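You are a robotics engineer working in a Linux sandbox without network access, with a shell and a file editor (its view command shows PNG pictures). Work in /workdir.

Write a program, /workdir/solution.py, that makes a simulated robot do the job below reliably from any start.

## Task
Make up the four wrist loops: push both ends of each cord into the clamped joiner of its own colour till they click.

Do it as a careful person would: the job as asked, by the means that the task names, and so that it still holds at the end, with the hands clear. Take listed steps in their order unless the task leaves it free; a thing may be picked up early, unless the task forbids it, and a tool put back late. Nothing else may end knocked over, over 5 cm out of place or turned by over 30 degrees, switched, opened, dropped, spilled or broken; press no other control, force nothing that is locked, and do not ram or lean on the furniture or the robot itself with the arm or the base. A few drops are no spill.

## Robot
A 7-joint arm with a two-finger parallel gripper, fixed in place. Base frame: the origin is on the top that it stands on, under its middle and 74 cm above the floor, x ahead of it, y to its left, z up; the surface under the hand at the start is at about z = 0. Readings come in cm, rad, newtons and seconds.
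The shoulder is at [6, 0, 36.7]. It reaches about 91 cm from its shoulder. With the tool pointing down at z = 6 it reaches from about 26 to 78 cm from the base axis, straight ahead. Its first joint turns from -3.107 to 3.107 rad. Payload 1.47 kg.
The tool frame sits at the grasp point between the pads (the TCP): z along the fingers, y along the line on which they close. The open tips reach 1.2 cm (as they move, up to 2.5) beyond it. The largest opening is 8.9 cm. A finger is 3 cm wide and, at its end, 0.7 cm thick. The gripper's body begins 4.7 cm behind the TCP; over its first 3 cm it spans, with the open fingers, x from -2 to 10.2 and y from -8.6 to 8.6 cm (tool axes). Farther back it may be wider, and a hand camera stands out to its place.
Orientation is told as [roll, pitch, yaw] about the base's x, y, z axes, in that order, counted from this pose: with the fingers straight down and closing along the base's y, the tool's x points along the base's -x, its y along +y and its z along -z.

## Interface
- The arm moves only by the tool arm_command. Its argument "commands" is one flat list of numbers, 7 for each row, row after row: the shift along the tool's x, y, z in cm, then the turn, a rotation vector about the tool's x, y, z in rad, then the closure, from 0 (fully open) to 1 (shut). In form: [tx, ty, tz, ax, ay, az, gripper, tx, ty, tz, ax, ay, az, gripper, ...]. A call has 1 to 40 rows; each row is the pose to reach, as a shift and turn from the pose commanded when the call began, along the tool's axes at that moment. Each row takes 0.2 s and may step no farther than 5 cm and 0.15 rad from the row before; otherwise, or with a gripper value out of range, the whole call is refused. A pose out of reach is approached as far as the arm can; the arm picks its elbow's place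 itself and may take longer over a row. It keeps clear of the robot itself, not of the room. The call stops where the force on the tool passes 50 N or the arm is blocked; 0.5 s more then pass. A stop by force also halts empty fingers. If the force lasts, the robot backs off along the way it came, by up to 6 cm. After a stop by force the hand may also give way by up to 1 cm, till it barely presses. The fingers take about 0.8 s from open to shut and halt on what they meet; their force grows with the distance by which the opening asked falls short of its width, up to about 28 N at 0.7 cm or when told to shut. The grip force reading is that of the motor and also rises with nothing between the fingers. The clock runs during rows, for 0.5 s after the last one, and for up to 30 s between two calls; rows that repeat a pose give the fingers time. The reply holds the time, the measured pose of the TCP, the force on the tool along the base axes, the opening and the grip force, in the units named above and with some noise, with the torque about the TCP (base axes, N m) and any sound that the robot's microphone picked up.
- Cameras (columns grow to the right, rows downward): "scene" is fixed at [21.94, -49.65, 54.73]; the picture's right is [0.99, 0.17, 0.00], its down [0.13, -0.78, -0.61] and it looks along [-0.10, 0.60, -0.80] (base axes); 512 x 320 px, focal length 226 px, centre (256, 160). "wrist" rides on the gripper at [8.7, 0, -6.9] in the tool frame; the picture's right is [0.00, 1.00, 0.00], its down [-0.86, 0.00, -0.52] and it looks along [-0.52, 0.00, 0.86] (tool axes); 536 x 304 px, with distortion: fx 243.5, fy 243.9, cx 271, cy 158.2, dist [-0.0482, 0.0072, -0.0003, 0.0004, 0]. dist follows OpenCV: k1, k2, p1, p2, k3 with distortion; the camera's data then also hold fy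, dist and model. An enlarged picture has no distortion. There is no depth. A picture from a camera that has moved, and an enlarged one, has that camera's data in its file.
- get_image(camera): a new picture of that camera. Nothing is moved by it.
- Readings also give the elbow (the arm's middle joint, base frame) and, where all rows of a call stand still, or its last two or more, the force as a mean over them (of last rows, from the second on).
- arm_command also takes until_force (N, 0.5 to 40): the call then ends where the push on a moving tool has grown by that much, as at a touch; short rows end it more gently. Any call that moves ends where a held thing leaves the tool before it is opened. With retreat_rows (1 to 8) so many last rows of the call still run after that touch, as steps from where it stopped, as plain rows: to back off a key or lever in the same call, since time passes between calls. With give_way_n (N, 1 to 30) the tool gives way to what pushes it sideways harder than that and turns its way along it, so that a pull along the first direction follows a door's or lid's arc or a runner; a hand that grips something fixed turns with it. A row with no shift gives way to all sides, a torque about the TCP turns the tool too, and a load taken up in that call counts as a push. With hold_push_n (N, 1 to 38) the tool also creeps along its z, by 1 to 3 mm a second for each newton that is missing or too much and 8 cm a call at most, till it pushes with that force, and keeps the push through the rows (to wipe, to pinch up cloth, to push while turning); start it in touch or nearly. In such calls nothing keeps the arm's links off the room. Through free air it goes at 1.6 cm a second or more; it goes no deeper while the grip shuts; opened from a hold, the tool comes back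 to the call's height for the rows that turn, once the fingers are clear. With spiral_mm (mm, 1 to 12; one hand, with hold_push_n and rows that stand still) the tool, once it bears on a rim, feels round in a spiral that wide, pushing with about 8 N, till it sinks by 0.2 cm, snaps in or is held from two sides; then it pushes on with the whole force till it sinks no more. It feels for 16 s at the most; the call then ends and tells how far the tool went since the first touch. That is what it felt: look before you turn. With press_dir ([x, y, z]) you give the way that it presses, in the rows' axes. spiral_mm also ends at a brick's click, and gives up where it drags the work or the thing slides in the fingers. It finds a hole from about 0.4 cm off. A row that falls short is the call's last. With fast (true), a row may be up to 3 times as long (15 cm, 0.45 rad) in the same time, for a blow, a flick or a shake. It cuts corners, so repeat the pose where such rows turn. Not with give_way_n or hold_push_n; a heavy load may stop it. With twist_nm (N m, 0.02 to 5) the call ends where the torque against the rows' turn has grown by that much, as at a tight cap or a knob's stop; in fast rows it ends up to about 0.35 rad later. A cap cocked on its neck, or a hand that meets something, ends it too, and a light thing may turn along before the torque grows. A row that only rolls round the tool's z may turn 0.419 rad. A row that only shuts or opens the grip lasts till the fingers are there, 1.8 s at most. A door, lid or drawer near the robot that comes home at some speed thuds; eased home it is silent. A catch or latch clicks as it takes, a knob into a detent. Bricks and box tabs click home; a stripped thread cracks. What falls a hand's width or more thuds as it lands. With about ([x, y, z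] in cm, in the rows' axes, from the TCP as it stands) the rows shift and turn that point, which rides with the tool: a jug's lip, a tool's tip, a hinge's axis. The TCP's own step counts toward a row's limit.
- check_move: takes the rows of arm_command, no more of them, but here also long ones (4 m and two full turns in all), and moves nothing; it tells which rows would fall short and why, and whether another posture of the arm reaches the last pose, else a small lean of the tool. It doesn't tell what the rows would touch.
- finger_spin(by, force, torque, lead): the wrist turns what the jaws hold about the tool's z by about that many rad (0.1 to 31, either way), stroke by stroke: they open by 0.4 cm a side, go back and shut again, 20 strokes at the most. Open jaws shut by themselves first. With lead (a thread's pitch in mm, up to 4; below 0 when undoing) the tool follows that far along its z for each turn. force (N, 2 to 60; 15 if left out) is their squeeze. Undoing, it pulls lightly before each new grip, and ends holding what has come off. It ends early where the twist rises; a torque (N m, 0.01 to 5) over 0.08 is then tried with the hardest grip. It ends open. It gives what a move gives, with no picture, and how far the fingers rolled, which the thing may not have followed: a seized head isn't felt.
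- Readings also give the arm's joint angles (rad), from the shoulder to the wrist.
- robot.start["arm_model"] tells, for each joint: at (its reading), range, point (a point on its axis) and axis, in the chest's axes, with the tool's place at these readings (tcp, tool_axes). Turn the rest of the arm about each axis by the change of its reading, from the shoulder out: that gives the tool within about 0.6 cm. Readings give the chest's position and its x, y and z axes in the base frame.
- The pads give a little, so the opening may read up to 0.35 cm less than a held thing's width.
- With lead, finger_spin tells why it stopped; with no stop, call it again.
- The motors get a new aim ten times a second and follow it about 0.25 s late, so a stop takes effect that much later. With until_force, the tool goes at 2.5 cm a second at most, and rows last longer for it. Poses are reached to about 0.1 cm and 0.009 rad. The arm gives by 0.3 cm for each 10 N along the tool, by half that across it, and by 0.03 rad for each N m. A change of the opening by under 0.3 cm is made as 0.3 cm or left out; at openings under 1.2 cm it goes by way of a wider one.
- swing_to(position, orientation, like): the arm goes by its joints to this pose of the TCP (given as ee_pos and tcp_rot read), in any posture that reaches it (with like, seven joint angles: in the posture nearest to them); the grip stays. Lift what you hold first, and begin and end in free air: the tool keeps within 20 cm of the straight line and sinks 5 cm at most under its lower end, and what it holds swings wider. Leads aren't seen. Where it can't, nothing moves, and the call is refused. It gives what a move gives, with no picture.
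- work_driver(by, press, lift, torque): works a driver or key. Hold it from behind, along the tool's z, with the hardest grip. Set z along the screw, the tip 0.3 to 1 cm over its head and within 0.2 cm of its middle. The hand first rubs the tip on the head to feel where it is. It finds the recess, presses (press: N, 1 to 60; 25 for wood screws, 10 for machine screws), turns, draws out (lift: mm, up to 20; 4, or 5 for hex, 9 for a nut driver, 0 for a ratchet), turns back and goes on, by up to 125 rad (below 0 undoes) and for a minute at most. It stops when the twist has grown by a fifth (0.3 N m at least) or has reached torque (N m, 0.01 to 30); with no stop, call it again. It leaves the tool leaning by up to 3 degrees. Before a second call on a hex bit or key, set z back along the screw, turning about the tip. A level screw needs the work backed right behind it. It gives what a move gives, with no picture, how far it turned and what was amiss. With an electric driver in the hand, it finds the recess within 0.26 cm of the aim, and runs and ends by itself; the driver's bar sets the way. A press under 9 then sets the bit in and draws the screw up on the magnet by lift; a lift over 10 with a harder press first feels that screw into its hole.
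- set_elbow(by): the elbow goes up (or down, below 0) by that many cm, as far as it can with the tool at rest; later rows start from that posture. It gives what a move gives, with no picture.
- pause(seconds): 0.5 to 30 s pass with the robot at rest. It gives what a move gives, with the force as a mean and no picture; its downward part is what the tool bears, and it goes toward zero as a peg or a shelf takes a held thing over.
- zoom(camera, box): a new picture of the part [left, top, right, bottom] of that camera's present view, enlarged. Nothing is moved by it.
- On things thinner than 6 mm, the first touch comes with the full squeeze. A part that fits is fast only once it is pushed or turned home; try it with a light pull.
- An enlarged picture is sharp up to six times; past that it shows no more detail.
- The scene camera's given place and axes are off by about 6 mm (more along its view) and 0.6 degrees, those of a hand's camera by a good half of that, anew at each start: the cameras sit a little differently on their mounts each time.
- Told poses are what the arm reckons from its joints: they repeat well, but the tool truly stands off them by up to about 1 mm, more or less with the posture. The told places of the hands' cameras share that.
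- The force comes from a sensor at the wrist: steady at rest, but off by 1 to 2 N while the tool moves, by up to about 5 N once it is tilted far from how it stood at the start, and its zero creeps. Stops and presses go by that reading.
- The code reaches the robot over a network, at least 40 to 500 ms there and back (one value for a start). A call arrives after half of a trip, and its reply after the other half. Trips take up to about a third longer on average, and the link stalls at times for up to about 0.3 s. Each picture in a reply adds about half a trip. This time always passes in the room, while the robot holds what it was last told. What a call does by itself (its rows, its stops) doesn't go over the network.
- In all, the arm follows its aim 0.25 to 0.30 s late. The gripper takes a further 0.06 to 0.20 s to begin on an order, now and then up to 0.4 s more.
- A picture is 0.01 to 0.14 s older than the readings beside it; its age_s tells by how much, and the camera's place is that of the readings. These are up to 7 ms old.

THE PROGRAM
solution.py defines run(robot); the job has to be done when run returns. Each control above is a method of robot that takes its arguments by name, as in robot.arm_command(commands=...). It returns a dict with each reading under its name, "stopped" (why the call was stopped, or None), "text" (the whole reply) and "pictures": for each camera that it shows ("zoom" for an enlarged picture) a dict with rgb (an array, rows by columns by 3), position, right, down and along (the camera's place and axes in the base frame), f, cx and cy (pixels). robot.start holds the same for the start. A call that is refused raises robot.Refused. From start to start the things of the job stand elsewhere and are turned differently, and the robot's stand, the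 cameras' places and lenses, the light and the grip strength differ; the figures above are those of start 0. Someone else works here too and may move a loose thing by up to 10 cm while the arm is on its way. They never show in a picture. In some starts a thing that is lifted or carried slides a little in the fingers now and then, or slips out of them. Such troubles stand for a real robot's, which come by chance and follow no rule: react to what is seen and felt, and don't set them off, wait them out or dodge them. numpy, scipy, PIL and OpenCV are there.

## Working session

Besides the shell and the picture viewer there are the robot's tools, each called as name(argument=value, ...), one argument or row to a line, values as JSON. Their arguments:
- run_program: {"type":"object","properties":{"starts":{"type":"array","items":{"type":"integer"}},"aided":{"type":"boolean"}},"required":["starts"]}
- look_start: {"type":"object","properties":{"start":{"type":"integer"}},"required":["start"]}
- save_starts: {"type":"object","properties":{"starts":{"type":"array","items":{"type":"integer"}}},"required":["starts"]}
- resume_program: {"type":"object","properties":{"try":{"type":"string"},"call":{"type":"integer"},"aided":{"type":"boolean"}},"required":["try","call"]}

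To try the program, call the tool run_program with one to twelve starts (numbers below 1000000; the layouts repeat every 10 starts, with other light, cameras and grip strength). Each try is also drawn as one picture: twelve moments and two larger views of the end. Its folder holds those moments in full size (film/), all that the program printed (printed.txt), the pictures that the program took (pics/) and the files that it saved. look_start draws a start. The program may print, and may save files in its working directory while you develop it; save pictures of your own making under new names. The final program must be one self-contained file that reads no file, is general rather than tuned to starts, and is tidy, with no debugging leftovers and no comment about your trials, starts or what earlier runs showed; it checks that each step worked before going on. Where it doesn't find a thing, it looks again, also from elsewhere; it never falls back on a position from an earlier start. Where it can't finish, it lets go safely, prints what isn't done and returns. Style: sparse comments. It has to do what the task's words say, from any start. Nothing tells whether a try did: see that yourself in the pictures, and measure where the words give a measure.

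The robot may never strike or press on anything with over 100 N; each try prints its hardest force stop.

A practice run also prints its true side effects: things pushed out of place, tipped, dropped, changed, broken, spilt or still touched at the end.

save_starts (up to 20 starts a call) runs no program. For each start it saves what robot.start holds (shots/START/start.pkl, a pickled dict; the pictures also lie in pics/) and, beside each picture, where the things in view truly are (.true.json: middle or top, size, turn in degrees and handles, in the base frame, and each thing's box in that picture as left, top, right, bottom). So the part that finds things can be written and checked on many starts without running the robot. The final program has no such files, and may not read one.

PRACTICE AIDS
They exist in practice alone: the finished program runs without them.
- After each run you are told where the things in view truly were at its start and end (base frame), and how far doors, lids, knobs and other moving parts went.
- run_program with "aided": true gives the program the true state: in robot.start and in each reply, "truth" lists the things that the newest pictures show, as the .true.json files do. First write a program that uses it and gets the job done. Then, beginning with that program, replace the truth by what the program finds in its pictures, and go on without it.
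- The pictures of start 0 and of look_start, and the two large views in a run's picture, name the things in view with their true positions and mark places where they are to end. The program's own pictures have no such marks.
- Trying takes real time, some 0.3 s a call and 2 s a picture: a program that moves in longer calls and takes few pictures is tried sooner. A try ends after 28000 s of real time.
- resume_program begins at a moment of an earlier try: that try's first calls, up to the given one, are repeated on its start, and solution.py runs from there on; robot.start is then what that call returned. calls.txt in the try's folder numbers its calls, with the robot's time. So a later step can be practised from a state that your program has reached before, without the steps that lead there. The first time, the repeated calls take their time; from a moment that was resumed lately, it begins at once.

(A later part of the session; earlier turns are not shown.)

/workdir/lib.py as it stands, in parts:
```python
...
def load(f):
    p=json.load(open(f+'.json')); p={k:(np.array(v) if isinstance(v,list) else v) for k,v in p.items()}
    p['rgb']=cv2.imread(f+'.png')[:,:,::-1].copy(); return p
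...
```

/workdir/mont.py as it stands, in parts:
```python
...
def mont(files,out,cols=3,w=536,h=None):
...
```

View /workdir/pics/m.png

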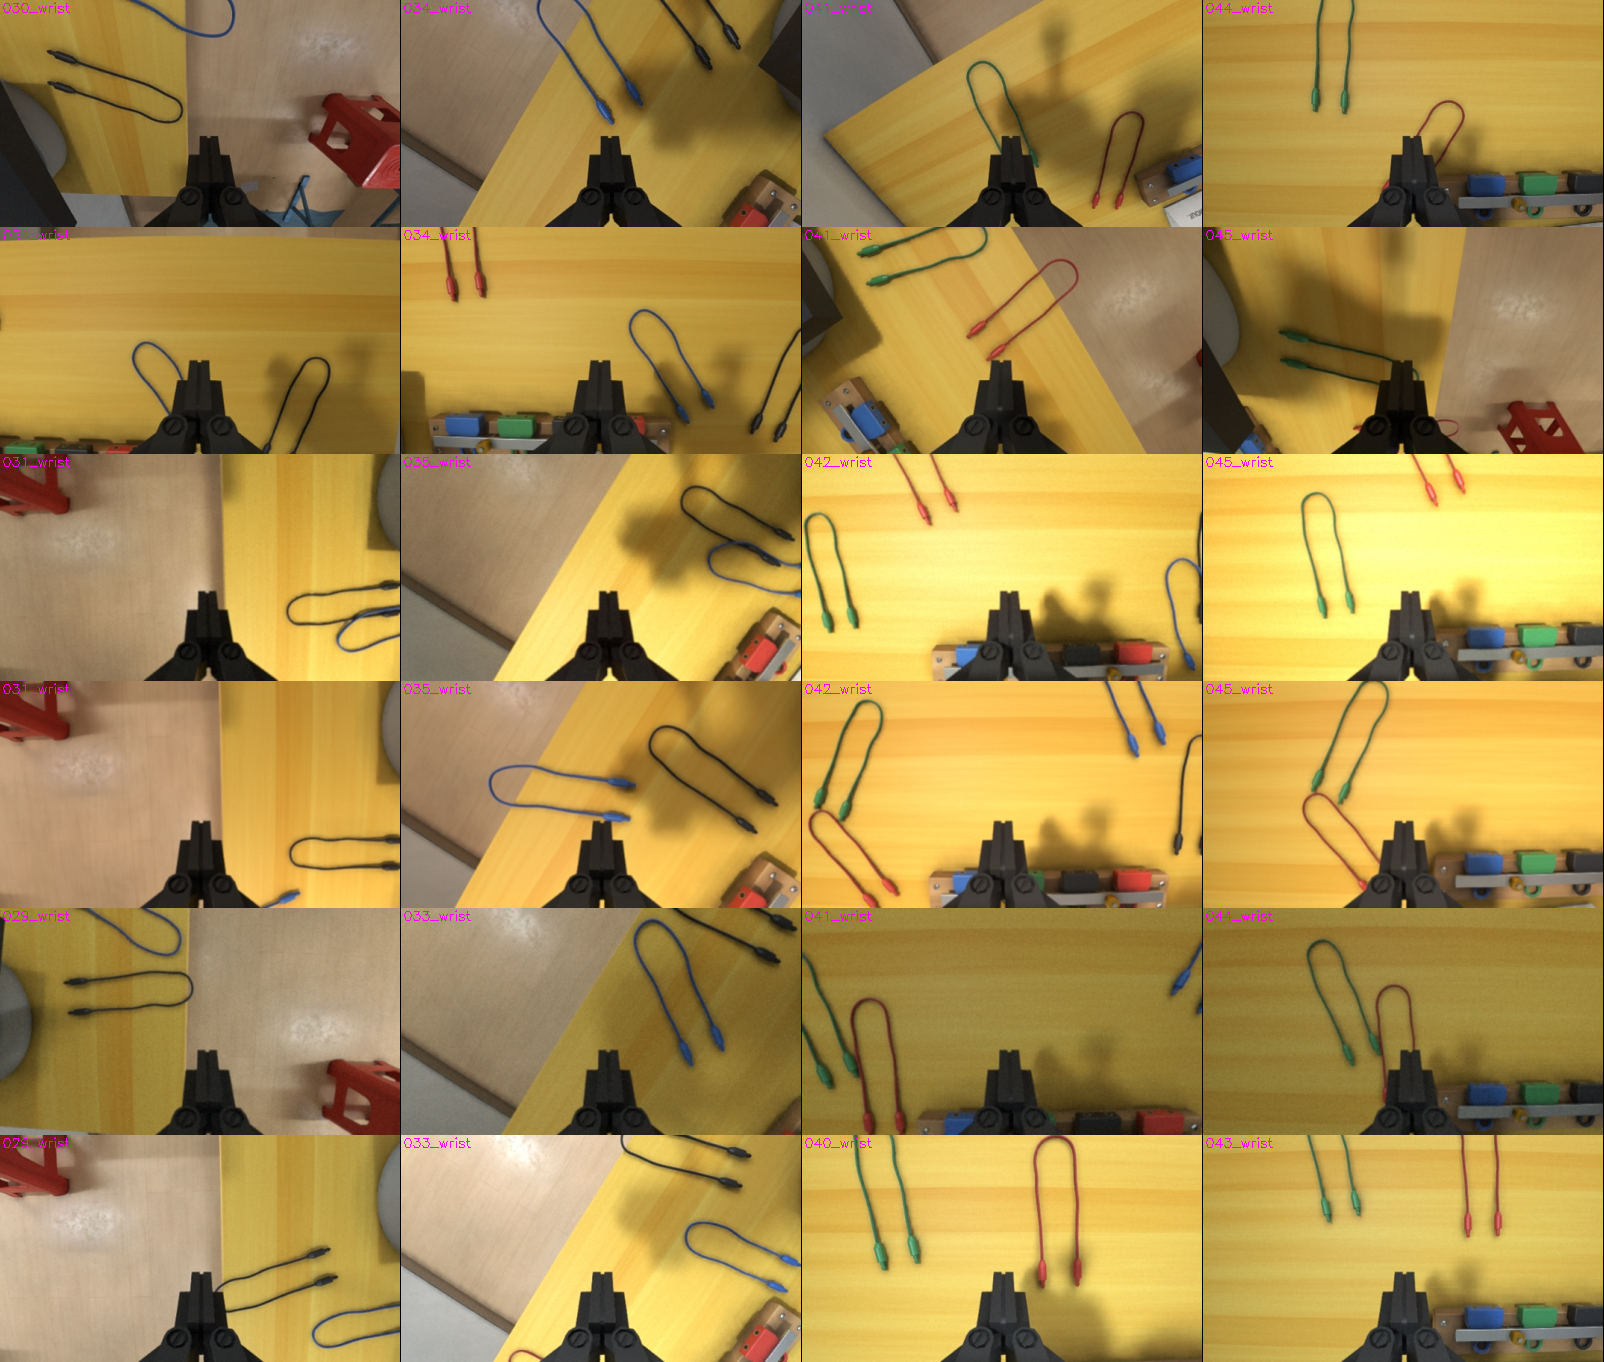

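```bash
cd /workdir && ls && ls parts && cat parts/a_head.py
```

```text
elb.py
exp_head.py
lib.py
mont.py
ortho_dev.py
parts
pics
runs
shots
solution.py
start0
t_cal.py
t_rail.py
a_head.py
b_rail.py
d_arm.py
x_collect.py
z_debug.py
"""Makes up four wrist loops: both ends of each cord go into the joiner of its colour.

Lengths are in cm, angles in rad, and all places are in the robot's base frame.
"""
import copy

import cv2
import numpy as np
from scipy import ndimage
from scipy.optimize import least_squares, minimize
from scipy.spatial import cKDTree
from scipy.spatial.transform import Rotation

COLOURS = ("red", "black", "green", "blue")
UP = np.array([0.0, 0.0, 1.0])
TOOL_DOWN = np.diag([-1.0, 1.0, -1.0])

SHOULDER = np.array([6.0, 0.0, 0.0])
STAND = np.array([[-13.5, -13.0], [14.0, 21.0]])
SHOULDER_HEIGHT = 36.7
UPPER_ARM, FOREARM = 29.8, 35.1
ELBOW_BACK = 6.0
FULL_OPENING = 8.88
FINGER_TIP = 2.5

JOINER_PITCH = 7.6
HOLE_PITCH = 2.6
HOLE_HEIGHT = 3.0
RIM_RADIUS = 0.36


def heading(angle):
    return np.array([np.cos(angle), np.sin(angle), 0.0])


def wrap(angle):
    return (angle + np.pi) % (2 * np.pi) - np.pi


def polar(point):
    x, y = point[0] - SHOULDER[0], point[1] - SHOULDER[1]
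    return np.hypot(x, y), np.arctan2(y, x)


def stand_distance(points):
    """Level distance from the plate that carries the robot."""
    outside = np.maximum(STAND[0] - points[..., :2], points[..., :2] - STAND[1])
    return np.linalg.norm(np.maximum(outside, 0), axis=-1)


def turn(vector):
    return Rotation.from_rotvec(vector).as_matrix()


def tool_axes(yaw, lean=0.0):
    """Fingers down, the camera looking along yaw; a positive lean raises its view."""
    return turn(UP * yaw) @ turn([0.0, -lean, 0.0]) @ TOOL_DOWN


def ramp(value, low, high):
    return np.clip((value - low) / (high - low), 0.0, 1.0)


def blur(image, sigma):
    return cv2.GaussianBlur(image, (0, 0), sigma)


def sample(image, pixels):
    pixels = np.asarray(pixels, float)
    return ndimage.map_coordinates(image, [pixels[..., 1], pixels[..., 0]], order=1, mode="nearest")


class View:
    """A picture with its camera. mount corrects the camera's place (3) and turn (3) in its own axes."""

    def __init__(self, picture, mount=np.zeros(6)):
        self.rgb = np.asarray(picture["rgb"], np.float32)[..., :3]
        self.told_position = np.array(picture["position"], float)
        axes = np.array([picture[k] for k in ("right", "down", "along")], float).T
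        self.told_axes = Rotation.from_matrix(axes).as_matrix()
        self.focal = np.array([picture["f"], picture.get("fy", picture["f"])], float)
        self.centre = np.array([picture["cx"], picture["cy"]], float)
        self.dist = np.array(picture.get("dist", np.zeros(5)), float)
        self.hidden = np.zeros(self.rgb.shape[:2], np.uint8)
        self.set_mount(mount)

    def set_mount(self, mount):
        self.position = self.told_position + self.told_axes @ mount[:3]
        self.axes = self.told_axes @ turn(mount[3:])

    def project(self, points):
        local = (np.asarray(points, float) - self.position) @ self.axes
        depth = np.maximum(local[..., 2], 1e-3)
        x, y = local[..., 0] / depth, local[..., 1] / depth
        r2 = np.minimum(x * x + y * y, 3.0)
        k1, k2, p1, p2, k3 = self.dist
        scale = 1 + r2 * (k1 + r2 * (k2 + r2 * k3))
        bent = np.stack([x * scale + 2 * p1 * x * y + p2 * (r2 + 2 * x * x),
                         y * scale + 2 * p2 * x * y + p1 * (r2 + 2 * y * y)], -1)
        return np.where(local[..., 2:] > 1.0, bent * self.focal + self.centre, -1e3)

    def holds(self, pixels, margin=0):
        size = np.array(self.rgb.shape[1::-1]) - 1
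        return np.all((pixels >= margin) & (pixels <= size - margin), -1)

    def warp(self, points):
        """The picture at a grid of points, and which of them it covers."""
        pixels = self.project(points).astype(np.float32)
        patch = cv2.remap(self.rgb, pixels, None, cv2.INTER_LINEAR, borderMode=cv2.BORDER_REPLICATE)
        return patch, self.holds(pixels)

    def shows(self, points):
        """Which points lie in the picture, hidden neither by the fingers nor by the robot's stand."""
        pixels = self.project(points)
        column, row = np.moveaxis(np.clip(pixels, 0, np.array(self.rgb.shape[1::-1]) - 1).astype(int), -1, 0)
        shown = self.holds(pixels, 1) & (self.hidden[row, column] == 0)
        for z in (6.5, 10.5):
            share = (z - points[..., 2:]) / (self.position[2] - points[..., 2:])
            shown &= stand_distance(points + share * (self.position - points)) > 0.7
        return shown


class Grid:
    """A level square raster round a point."""

    def __init__(self, centre, half, step):
        self.step = step
        self.origin = np.asarray(centre, float)[:2] - half
        self.size = int(2 * half / step) + 1

    def points(self, z):
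        x, y = np.meshgrid(*(o + self.step * np.arange(self.size) for o in self.origin))
        return np.stack([x, y, np.full_like(x, z)], -1)

    def pixels(self, points):
        return (np.asarray(points)[..., :2] - self.origin) / self.step

    def place(self, row, column, z=0.0):
        return np.array([*(self.origin + self.step * np.array([column, row])), z])


def log_colours(rgb):
    logs = np.log(rgb + 8.0)
    return logs[..., 0] - logs[..., 1], logs[..., 2] - logs[..., 1], logs[..., 1]


def is_wood(rgb):
    warm, cool, _ = log_colours(rgb)
    return (cool < -0.55) & (warm > -0.15) & (warm < 0.45) & (rgb[..., 1] > 50)


def wood_colour(rgb):
    wood = is_wood(rgb)
    return np.median(rgb[wood], 0) if wood.sum() > 200 else np.float32([220, 185, 70])


def colour_maps(rgb, wood):
    """How much each pixel looks like each colour (0 to 1), judged against the table's wood."""
    warm, cool, light = log_colours(rgb)
    wood_warm, _, wood_light = log_colours(wood)
    warm, light = warm - wood_warm, light - wood_light
    bluish = ramp(cool, -0.15, 0.1)
    return {"red": ramp(warm, 0.15, 0.6) * ramp(cool, -0.9, -0.6),
            "green": ramp(-warm, 0.12, 0.55) * (1 - bluish),
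            "blue": ramp(-warm, 0.25, 0.55) * bluish,
            "black": ramp(-light, 0.3, 1.0) * ramp(cool, -0.7, -0.25) * ramp(-abs(warm + 0.12), -0.5, -0.3)}


class Rail:
    """The clamp: the middle of its row of holes, and the heading in which ends go in."""

    def __init__(self, x, y, yaw, z=HOLE_HEIGHT):
        self.middle = np.array([x, y, z])
        self.yaw = yaw
        self.inward = heading(yaw)
        self.along = heading(yaw - np.pi / 2)

    def joiner(self, colour):
        return self.middle + self.along * JOINER_PITCH * (COLOURS.index(colour) - 1.5)

    def hole(self, colour, side):
        return self.joiner(colour) + self.along * side * HOLE_PITCH / 2

    def holes(self):
        return np.array([self.hole(colour, side) for colour in COLOURS for side in (-1, 1)])

    def local(self, points):
        """Distance along the rail, and out in front of it."""
        offset = np.asarray(points)[..., :2] - self.middle[:2]
        return offset @ self.along[:2], -offset @ self.inward[:2]


def find_rail(view):
    """The rail's rough pose from its row of coloured joiners, and how well it fits (0 to 1)."""
    grid = Grid([0, 0], 85, 0.4)
    patch, seen = view.warp(grid.points(3.5))
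    wood = wood_colour(patch[seen]) if seen.any() else wood_colour(view.rgb)
    maps = {k: blur(m * seen, 1.5) for k, m in colour_maps(patch, wood).items()}
    warm, cool, _ = log_colours(patch)
    maps["black"] = blur(ramp(cool, -0.45, -0.15) * ramp(-patch[..., 0] / wood[0], -0.9, -0.5) * seen, 1.5)
    brown = blur(ramp(warm - cool, 0.2, 0.45) * seen, 1.5)
    table = blur(np.float32(is_wood(patch) & seen), 3)
    rows, columns = np.nonzero(maps["green"] > 0.25)
    if not len(rows):
        return None, 0.0
    seeds = np.stack([columns, rows], -1)
    best = (None, 0.0)
    for yaw in np.radians(np.arange(0, 360, 2)):
        inward, along = heading(yaw)[:2], heading(yaw - np.pi / 2)[:2]

        def at(image, slot, back=0.0):
            return sample(image, seeds + (along * (slot - 2) * JOINER_PITCH + inward * back) / grid.step)

        fit = np.prod([at(maps[colour], slot) for slot, colour in enumerate(COLOURS)], 0) ** 0.25
        fit *= np.mean([at(brown, slot) for slot in (-0.55, 0.5, 1.5, 2.5, 3.55)], 0)
        fit *= np.mean([at(table, slot, -7) for slot in range(4)], 0)
        k = np.argmax(fit)
        if fit[k] > best[1]:
            middle = grid.place(rows[k], columns[k])[:2] - along * JOINER_PITCH / 2 - inward * 1.2
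            best = (Rail(*middle, yaw), fit[k])
    return best
```

```bash
cd /workdir && cat parts/b_rail.py parts/d_arm.py
```

```text
def peak(score):
    """Sub-pixel row and column of a map's highest point."""
    where = np.unravel_index(np.argmax(score), score.shape)
    fine = np.array(where, float)
    for axis in range(2):
        line = score[:, where[1]] if axis == 0 else score[where[0]]
        k = where[axis]
        if 0 < k < len(line) - 1:
            fine[axis] += 0.5 * (line[k - 1] - line[k + 1]) / min(line[k - 1] - 2 * line[k] + line[k + 1], -1e-9)
    return fine


def rim_scores(view, rail, centre, half_width, half_height, step=0.025):
    """How well a hole's pale rim fits at each point of the joiners' face round centre."""
    reach = int(0.52 / step)
    across = step * np.arange(-int(half_width / step) - reach, int(half_width / step) + reach + 1)
    height = step * np.arange(-int(half_height / step) - reach, int(half_height / step) + reach + 1)
    points = centre + across[None, :, None] * rail.along + height[:, None, None] * UP
    patch, seen = view.warp(points)
    radius = step * np.hypot(*np.mgrid[-reach:reach + 1, -reach:reach + 1])
    template = np.exp(-0.5 * ((radius - RIM_RADIUS) / 0.05) ** 2).astype(np.float32)
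    score = cv2.matchTemplate(patch.min(2), template, cv2.TM_CCOEFF_NORMED)
    whole = ndimage.minimum_filter(seen, 2 * reach + 1)[reach:-reach, reach:-reach]
    return score * whole, points[reach:-reach, reach:-reach]


def point_at(points, fine):
    return np.array([ndimage.map_coordinates(points[..., k], fine[:, None], order=1)[0] for k in range(3)])


def find_holes(view, rail, colour, slack):
    """Pixels of a joiner's two holes, by side; empty where they don't show clearly."""
    step = 0.025
    score, points = rim_scores(view, rail, rail.joiner(colour), HOLE_PITCH / 2 + slack, slack, step)
    gap = round(HOLE_PITCH / step)
    loose = ndimage.maximum_filter(score, 9)
    pair = np.minimum(loose[:, :-gap], loose[:, gap:])
    row, column = np.unravel_index(np.argmax(pair), pair.shape)
    if pair[row, column] < 0.35:
        return {}
    found = {}
    for side, middle in ((-1, column), (1, column + gap)):
        window = np.s_[max(row - 8, 0):row + 9, max(middle - 8, 0):middle + 9]
        found[side] = view.project(point_at(points[window], peak(score[window])))
    return found


def adjust(sightings, rail):
    """The rail's pose and the hand camera's mount that best explain all hole sightings."""
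    def misses(unknown):
        trial = Rail(*unknown[:4])
        for view in {s[0] for s in sightings}:
            view.set_mount(unknown[4:])
        errors = [(view.project(trial.hole(colour, side)) - pixel) / view.focal[0]
                  * np.linalg.norm(trial.joiner(colour) - view.told_position)
                  for view, colour, side, pixel in sightings]
        priors = (unknown[3:] - start[3:]) / [0.1, 0.4, 0.4, 0.4, 0.006, 0.006, 0.006]
        return np.concatenate([np.ravel(errors) / 0.03, priors])

    start = np.array([*rail.middle[:2], rail.yaw, HOLE_HEIGHT, *np.zeros(6)])
    best = least_squares(misses, start, loss="soft_l1", x_scale="jac").x
    return Rail(*best[:4]), best[4:], 0.03 * np.mean(abs(misses(best)[:-7]))


def fold(position, axes):
    """How far the wrist is from the shoulder, and how far the upright elbow stands behind it."""
    wrist = position - 24.7 * axes[:, 2]
    out, up = polar(wrist)[0] - 7.6, wrist[2] - SHOULDER_HEIGHT
    span = np.hypot(out, up)
    opening = np.arccos(np.clip((UPPER_ARM ** 2 + span ** 2 - FOREARM ** 2) / (2 * UPPER_ARM * span), -1, 1))
    return span, -UPPER_ARM * np.cos(np.arctan2(up, out) + opening)


class Arm:
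    """Moves the tool by poses in the base frame and keeps the newest readings."""

    def __init__(self, robot):
        self.robot = robot
        self.sounds = []
        self.note(robot.start)
        self.position, self.axes = self.true_position, self.true_axes
        self.closure = 0.0
        self.mount = np.zeros(6)
        self.lens = View(robot.start["pictures"]["wrist"])
        self.camera_place = self.axes.T @ (self.lens.position - self.position)
        self.camera_axes = self.axes.T @ self.lens.axes

    def note(self, reply):
        if reply.get("heard"):
            self.sounds.append(str(reply["heard"]))
        if "ee_pos" in reply:
            self.true_position = np.array(reply["ee_pos"], float)
            self.true_axes = Rotation.from_euler("xyz", reply["tcp_rot"]).as_matrix() @ TOOL_DOWN
            self.force = np.array(reply.get("mean force", reply["contact_force"]), float)
            self.width = reply["gripper_width"]
            self.squeeze = reply["grasp_force"]
            self.joints = np.array(reply["joint angles"], float)
        return reply

    @property
    def yaw(self):
        return np.arctan2(self.axes[1, 1], self.axes[0, 1]) - np.pi / 2

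    @property
    def lean(self):
        return np.arcsin(np.clip(-self.axes[2, 0], -1, 1))

    @property
    def twist(self):
        """The tool's yaw from the radial direction; the wrist's range is about 0 to 2 pi of it."""
        by_joint = np.pi - self.joints[6]
        return by_joint + wrap(self.yaw - polar(self.position)[1] - by_joint)

    def rows(self, poses):
        return [[*self.axes.T @ (position - self.position),
                 *Rotation.from_matrix(self.axes.T @ axes).as_rotvec(), self.closure] for position, axes in poses]

    def send(self, poses, loaded=False, **options):
        """Runs closely spaced poses; returns why the arm stopped early, if it did."""
        while poses:
            rows = np.array(self.rows(poses[:40]))
            turned = np.linalg.norm(rows[:, 3:6], axis=1) > 2.8
            count = np.argmax(turned) if turned.any() else len(rows)
            reply = self.note(self.robot.arm_command(commands=rows[:count].ravel().tolist(), **options))
            (self.position, self.axes), poses = poses[count - 1], poses[count:]
            off = np.linalg.norm(self.true_position - self.position)
            if reply["stopped"] or (off > 1.0 and not loaded):
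                self.position, self.axes = self.true_position, self.true_axes
                return reply["stopped"] or "fell short"
            if not loaded:
                self.position = self.position + 0.3 * (self.true_position - self.position)
                self.axes = turn(0.3 * Rotation.from_matrix(self.true_axes @ self.axes.T).as_rotvec()) @ self.axes
        return None

    def straight(self, position, axes=None, step=3.0, rest=0, **options):
        spin = np.zeros(3) if axes is None else Rotation.from_matrix(axes @ self.axes.T).as_rotvec()
        shift = position - self.position
        count = int(max(np.linalg.norm(shift) / step, np.linalg.norm(spin) / 0.13)) + 1
        poses = [(self.position + shift * k / count, turn(spin * k / count) @ self.axes) for k in range(1, count + 1)]
        return self.send(poses + poses[-1:] * rest, **options)

    def settle(self, position, axes):
        """Takes out what is left between the tool and a pose nearby."""
        for _ in range(3):
            miss = position - self.true_position
            tilt = axes @ self.true_axes.T
            if np.linalg.norm(miss) < 0.05 and Rotation.from_matrix(tilt).magnitude() < 0.005:
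                break
            self.straight(self.position + miss, tilt @ self.axes, loaded=True)

    def route(self, stations, step=3.5, turn_step=0.13):
        """Poses through (position, yaw, lean) stations, going round the base and within the wrist's range."""
        last = np.array([*polar(self.position), self.position[2], self.twist, self.lean])
        poses = []
        for position, yaw, lean in stations:
            radius, bearing = polar(position)
            twist = last[3] if yaw is None else (yaw - bearing) % (2 * np.pi)
            change = np.array([radius, bearing, position[2], twist, lean]) - last
            change[1] = wrap(change[1])
            length = np.linalg.norm([change[0], change[1] * max(radius, last[0]), change[2]])
            count = int(max(length / step, np.hypot(change[1] + change[3], change[4]) / turn_step)) + 1
            for k in range(1, count + 1):
                r, b, z, t, tip = last + change * k / count
                place, axes = SHOULDER + r * heading(b) + z * UP, tool_axes(b + t, tip)
                while fold(place, axes)[1] > ELBOW_BACK and place[2] > min(last[2], position[2]) + 0.1:
                    place[2] -= 0.1
                poses.append((place, axes))
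            last = last + change
        return poses

    def travel(self, *stations, step=3.5, rest=0):
        poses = self.route(stations, step)
        return self.send(poses + poses[-1:] * rest)

    def can_travel(self, *stations):
        for scale in (1, 2, 4):
            poses = self.route(stations, 10.0 * scale, 0.6 * scale)
            if len(poses) <= 40:
                break
        try:
            reply = self.note(self.robot.check_move(commands=np.ravel(self.rows(poses)).tolist()))
        except self.robot.Refused:
            return False
        return "fall short" not in reply["text"]

    def straighten_elbow(self):
        """Swings the elbow back into the arm's upright plane; the tool must point down, in free air."""
        span, back = fold(self.position, self.axes)
        shoulder = np.arcsin(-back / UPPER_ARM) - 0.177
        elbow = np.arccos((UPPER_ARM ** 2 + FOREARM ** 2 - span ** 2) / (2 * UPPER_ARM * FOREARM))
        elbow = 3.54 - elbow
        like = [polar(self.position)[1], shoulder, 0.0, elbow, 0.0, np.pi - shoulder - elbow, np.pi - self.twist]
        angles = Rotation.from_matrix(self.axes @ TOOL_DOWN).as_euler("xyz")
        try:
            self.note(self.robot.swing_to(position=self.position.tolist(), orientation=angles.tolist(), like=like))
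        except self.robot.Refused:
            self.note(self.robot.set_elbow(by=30))
        self.position, self.axes = self.true_position, self.true_axes

    def open_to(self, width, **options):
        self.closure = float(np.clip(1 - width / FULL_OPENING, 0, 1))
        return self.send([(self.position, self.axes)], **options)

    def camera_station(self, target, yaw, lean, distance):
        """The station that has target in the middle of the hand camera's picture."""
        axes = tool_axes(yaw, lean)
        return target - axes @ (self.camera_place + distance * self.camera_axes[:, 2]), yaw, lean

    def camera_at(self, position, axes):
        """The hand camera as it would stand with the tool at this pose."""
        view = copy.copy(self.lens)
        view.told_position, view.told_axes = position + axes @ self.camera_place, axes @ self.camera_axes
        view.set_mount(self.mount)
        return view

    def hand_outline(self, width):
        """Corners of what the fingers hide, in the tool's axes."""
        half = width / 2
        tiers = ((FINGER_TIP + 0.2, 0.95), (0.8, 1.5), (-1.2, 1.6), (-2.2, 4.2), (-5.0, 5.5))
        side = [[1.75, half + spread, z] for z, spread in tiers]
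        return np.array(side + [[-3.0, half + 5.5, -5.0], [-3.0, -half - 5.5, -5.0]] + [[x, -y, z] for x, y, z in side[::-1]])

    def mark_hand(self, view):
        outline = view.project(self.true_position + self.hand_outline(self.width) @ self.true_axes.T)
        cv2.fillPoly(view.hidden, [np.int32(outline)], 1)
        return view

    def picture(self, camera="wrist"):
        picture = self.note(self.robot.get_image(camera=camera))["pictures"][camera]
        return self.mark_hand(View(picture, self.mount)) if camera == "wrist" else View(picture)

    def close_up(self, points, margin):
        """An enlarged picture from the hand camera that shows these points."""
        pixels = self.camera_at(self.true_position, self.true_axes).project(np.atleast_2d(points))
        size = np.array(self.lens.rgb.shape[1::-1], float)
        share = np.clip(np.max((np.ptp(pixels, axis=0) + 2 * margin) / size), 1 / 6, 0.98)
        corner = np.clip((pixels.min(0) + pixels.max(0) - share * size) / 2, 0, size * (1 - share))
        reply = self.note(self.robot.zoom(camera="wrist", box=[*corner.tolist(), *(corner + share * size).tolist()]))
        return self.mark_hand(View(reply["pictures"]["zoom"], self.mount))
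```

```bash
cd /workdir && cat parts/x_collect.py parts/z_debug.py mont.py elb.py; nproc; free -g
```

```text
import itertools
def view_station(arm, rail, target, radius):
    spots=np.array([target+radius*k*heading(a) for a in np.arange(8)*np.pi/4 for k in(.4,.7,1)])
    outward=heading(polar(target)[1])
    hand=arm.mark_hand(arm.camera_at(arm.true_position,arm.true_axes).__class__(arm.robot.start['pictures']['wrist'])) if 0 else None
    options=[]
    for dy,lean,dist,shift in itertools.product((0,.5,-.5,1,-1,1.6,-1.6,2.2,-2.2),(-.45,-.22,0),(19,23,27,31),(0,5,10,15,-6,-12)):
        st=arm.camera_station(target+outward*shift,rail.yaw+dy,lean,dist)
        p=st[0]; ax=tool_axes(*st[1:]); span,back=fold(p,ax); r,b=polar(p)
        tw=(st[1]-b)%(2*np.pi)
        if p[2]<9 or r<23 or back>ELBOW_BACK or span>62 or not .4<tw<2*np.pi-.4: continue
        cam=arm.camera_at(p,ax)
        if min(rail.local(p)[1],rail.local(cam.position)[1])<-5 or rail.local(p-24.7*ax[:,2])[1]<-12: continue
        px=cam.project(spots)
        vis=cam.shows(spots)&~((px[:,1]>180)&(abs(px[:,0]-270)<px[:,1]*.6-85))
        depth=(spots-cam.position)@cam.axes[:,2]; steep=cam.position[2]/np.linalg.norm(spots-cam.position,axis=1)
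        options.append((10*(1-vis.mean())+np.mean(depth/steep)/10+abs(dy)*.3,st,vis.mean()))
    for c,st,v in sorted(options,key=lambda o:o[0])[:8]:
        if arm.can_travel(st): print('view',st,v); return st

def run(robot):
    global STATE
    arm=Arm(robot); STATE=D={}
    rail,fit=max((find_rail(View(robot.start['pictures'][c])) for c in('scene','wrist')),key=lambda r:r[1])
    st=arm.camera_station(rail.middle-rail.inward*2,rail.yaw,0,32)
    front=rail.middle-rail.inward*16
    p=SHOULDER+heading(polar(front)[1])*np.clip(polar(arm.position)[0],38,55)+UP*max(arm.position[2],26)
    arm.travel((p,None,0))
    arm.travel((p,rail.yaw,0))
    print(arm.joints); arm.straighten_elbow(); print(arm.joints)
    arm.travel(st)
    rail,fit=find_rail(arm.picture()); print(fit,rail.middle,rail.yaw)
    S=[]
    for slot,dy,lean,dist in [(0,.6,.35,20),(-1,-.6,.35,19),(-1,0,-.15,17),(1,0,.6,16),(1,.6,.2,19),(1,-.6,.35,19)]:
        tgt=rail.middle+rail.along*slot*JOINER_PITCH
        st=arm.camera_station(tgt,rail.yaw+dy,lean,dist)
        r=arm.travel(st,rest=2)
        cols=COLOURS[slot+1:slot+3]
        v=arm.close_up([rail.hole(c,s) for c in cols for s in(-1,1)],25)
        n=0
        for c in cols:
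            for side,px in find_holes(v,rail,c,1.2).items(): S.append((v,c,side,px)); n+=1
        print(n,r,round(fold(st[0],tool_axes(*st[1:]))[1]),end='; ')
    rail,mount,err=adjust(S,rail); print('CAL',rail.middle,np.degrees(rail.yaw),mount[:3],mount[3:]*1000,err)
    arm.mount=mount
    D['mount']=mount; D['rail']=[*rail.middle[:2],rail.yaw,rail.middle[2]]
    arm.open_to(1.0)
    arm.travel((rail.middle-rail.inward*15+UP*9,rail.yaw,0))
    D['fingers']=(robot.zoom(camera='wrist',box=[225,180,315,260])['pictures']['zoom'],arm.true_position,arm.true_axes,arm.width)
    arm.open_to(0)
    for al,out,dist in[(-34,18,30),(-20,13,32),(0,14,30),(18,14,32),(34,10,32)]:
        tgt=rail.middle*[1,1,0]+rail.along*al-rail.inward*out
        st=view_station(arm,rail,tgt,13)
        if st is None: print('no station',al); continue
        arm.travel(st,rest=1); arm.picture()


import pickle as _pk, time as _tm, sys as _sys
_run = run
DBG = []
class _Proxy:
    def __init__(s, r):
        s._r = r; s.start = r.start; s.Refused = r.Refused; s.f = open('trace.txt', 'w'); s.n = 0
    def __getattr__(s, name):
        def call(**kw):
            who = []
            fr = _sys._getframe(1)
            while fr and len(who) < 6:
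                if fr.f_code.co_name not in ('send', 'note', '<genexpr>'): who.append(fr.f_code.co_name)
                fr = fr.f_back
            try:
                o = getattr(s._r, name)(**kw)
            except s._r.Refused as e:
                print('REFUSED', name, who[:3], e, file=s.f, flush=True); raise
            s.n += 1
            w = '<'.join(who[:3])
            if 'ee_pos' in o:
                print(s.n, o['t'], w, o['ee_pos'], o['tcp_rot'], 'F', o.get('mean force', o['contact_force']), 'w', o['gripper_width'], o['grasp_force'], 'q', np.round(o['joint angles'], 2).tolist(), 'e', np.round(o['elbow']).tolist(), o.get('heard', ''), (o['stopped'] or '')[:90], file=s.f, flush=True)
                if o['stopped'] and 'as was asked' not in o['stopped']: print('STOP', s.n, w, o['stopped'][:90])
            else:
                print(s.n, name, w, o['text'][:200].replace('\n', ' '), o.get('heard', ''), file=s.f, flush=True)
            if o.get('pictures'):
                DBG.append((s.n, who[:3], list(o['pictures'].values())[0], o.get('truth')))
            return o
        return call
def run(robot):
    np.set_printoptions(precision=2, suppress=True, linewidth=170)
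    try:
        _run(_Proxy(robot))
    finally:
        _pk.dump({'pics': DBG, 'state': globals().get('STATE')}, open('dbg.pkl', 'wb'))
import sys,cv2,numpy as np,glob
def mont(files,out,cols=3,w=536,h=None):
    ims=[]
    for f in files:
        im=cv2.imread(f) if isinstance(f,str) else f
        s=w/im.shape[1]
        if h and im.shape[0]*s>h: s=h/im.shape[0]
        im=cv2.resize(im,None,fx=s,fy=s,interpolation=cv2.INTER_AREA if s<1 else cv2.INTER_CUBIC)
        if isinstance(f,str): cv2.putText(im,f.split('/')[-1][:-4],(2,12),0,0.45,(255,0,255),1)
        ims.append(im)
    H=max(i.shape[0] for i in ims)
    rows=(len(ims)+cols-1)//cols
    M=np.zeros((rows*H,cols*(w+1),3),np.uint8)
    for k,i in enumerate(ims): M[k//cols*H:k//cols*H+i.shape[0],k%cols*(w+1):k%cols*(w+1)+i.shape[1]]=i
    cv2.imwrite(out,M)
if __name__=='__main__':
    mont(sys.argv[3:],'pics/m.png',int(sys.argv[1]),int(sys.argv[2]))
import sys,re,numpy as np
for d in sys.argv[1:]:
    E=np.array([eval(m) for m in re.findall(r' e (\[.*?\])',open(d+'/trace.txt').read())])[2:]
    print(d,'elbow x',E[:,0].min(),E[:,0].max(),'y',E[:,1].min(),E[:,1].max())
2
               total        used        free      shared  buff/cache   available
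Mem:               3           0           3           0           0           3
Swap:              0           0           0
```

```bash
cd /workdir && ls runs | tail -20 && cat > t_show.py <<'E'
import pickle,sys,cv2,numpy as np
from mont import mont
ims=[]
for s in sys.argv[1:]:
    D=pickle.load(open(f'runs/014_start{s}/dbg.pkl','rb'))
    for n,who,p,t in D['pics'][-5:]:
        ims.append(np.ascontiguousarray(p['rgb'][...,::-1]))
    ims.append(np.ascontiguousarray(D['state']['fingers'][0]['rgb'][...,::-1]))
mont(ims,'pics/m.png',3,536)
print(t)
E
python3 t_show.py 28 14; cat lib.py
```

```text
002_start7
003_start0
004_start0
005_start0
006_start0
007_start0
008_start0
009_start0
010_start0
012_start28
012_start4
013_start14
013_start27
013_start28
014_start14
014_start16
014_start21
014_start27
014_start28
014_start5
[{'name': 'red loop cord', 'centre': [35.1, -21.7, 0.2], 'corners': [[27.5, -25.3, 0.5], [41.6, -22.2, 0.0], [40.7, -18.8, 0.1], [26.8, -21.0, 0.5]], 'top_z': 0.5}, {'name': 'red cord end', 'centre': [25.9, -25.6, 0.5], 'size': [1.0, 1.0, 3.5], 'yaw': 100.0, 'tilt': 90, 'foot_top_z': [0.0, 1.0]}, {'name': 'red cord end', 'centre': [25.2, -21.3, 0.5], 'size': [1.0, 1.0, 3.5], 'yaw': 100.0, 'tilt': 90, 'foot_top_z': [0.0, 1.0]}, {'name': 'black loop cord', 'centre': [15.3, -73.3, 0.3], 'corners': [[21.0, -76.9, 0.2], [22.1, -74.1, 0.2], [8.3, -68.7, 0.5], [7.0, -72.9, 0.5]], 'top_z': 0.5}, {'name': 'black cord end', 'centre': [5.4, -72.4, 0.5], 'size': [1.0, 1.0, 3.5], 'yaw': 72.0, 'tilt': 90, 'foot_top_z': [0.0, 1.0]}, {'name': 'black cord end', 'centre': [6.8, -68.2, 0.5], 'size': [1.0, 1.0, 3.5], 'yaw': 72.0, 'tilt': 90, 'foot_top_z': [0.0, 1.0]}, {'name': 'green loop cord', 'centre': [26.4, -8.3, 0.3], 'corners': [[32.3, -11.6, 0.2], [33.3, -8.7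, 0.2], [19.2, -4.1, 0.5], [18.1, -8.4, 0.5]], 'top_z': 0.5}, {'name': 'green cord end', 'centre': [16.5, -8.0, 0.5], 'size': [1.0, 1.0, 3.5], 'yaw': 75.0, 'tilt': 90, 'foot_top_z': [0.0, 1.0]}, {'name': 'green cord end', 'centre': [17.6, -3.7, 0.5], 'size': [1.0, 1.0, 3.5], 'yaw': 75.0, 'tilt': 90, 'foot_top_z': [0.0, 1.0]}, {'name': 'blue loop cord', 'centre': [17.2, -52.6, 0.3], 'corners': [[11.9, -59.1, 0.5], [23.3, -49.8, 0.2], [21.5, -47.6, 0.2], [9.4, -55.5, 0.5]], 'top_z': 0.5}, {'name': 'blue cord end', 'centre': [10.6, -60.0, 0.5], 'size': [1.0, 1.0, 3.5], 'yaw': 125.0, 'tilt': 90, 'foot_top_z': [0.0, 1.0]}]
import numpy as np, cv2
from scipy.spatial.transform import Rotation as Rot
R0=np.diag([-1.,1,-1])
def rot(rpy): return Rot.from_euler('xyz',rpy).as_matrix()@R0
def rpy(R): return Rot.from_matrix(R@R0).as_euler('xyz')
def rays(p,uv):
    uv=np.atleast_2d(np.array(uv,float))
    K=np.array([[p['f'],0,p['cx']],[0,p.get('fy',p['f']),p['cy']],[0,0,1]])
    n=cv2.undistortPoints(uv[:,None],K,np.array(p.get('dist',np.zeros(5)),float))[:,0]
    return n[:,:1]*np.array(p['right'])+n[:,1:]*np.array(p['down'])+np.array(p['along'])
def onplane(p,uv,z):
    d=rays(p,uv); o=np.array(p['position'])
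    return o+d*((z-o[2])/d[:,2])[:,None]
def proj(p,X):
    X=np.atleast_2d(np.array(X,float))-np.array(p['position'])
    z=X@np.array(p['along']); x=X@np.array(p['right'])/z; y=X@np.array(p['down'])/z
    k1,k2,p1,p2,k3=p.get('dist',np.zeros(5))
    r=x*x+y*y; s=1+k1*r+k2*r*r+k3*r**3
    return np.stack([p['f']*(x*s+2*p1*x*y+p2*(r+2*x*x))+p['cx'],p.get('fy',p['f'])*(y*s+p1*(r+2*y*y)+2*p2*x*y)+p['cy']],-1)
import json
def load(f):
    p=json.load(open(f+'.json')); p={k:(np.array(v) if isinstance(v,list) else v) for k,v in p.items()}
    p['rgb']=cv2.imread(f+'.png')[:,:,::-1].copy(); return p
def tri(obs):
    A=np.zeros((3,3)); b=np.zeros(3)
    for p,uv in obs:
        d=rays(p,uv)[0]; d/=np.linalg.norm(d); M=np.eye(3)-np.outer(d,d); A+=M; b+=M@p['position']
    X=np.linalg.solve(A,b)
    return X,[np.round(proj(p,X)[0]-uv,1) for p,uv in obs]
np.set_printoptions(precision=3,suppress=True,linewidth=170)
```

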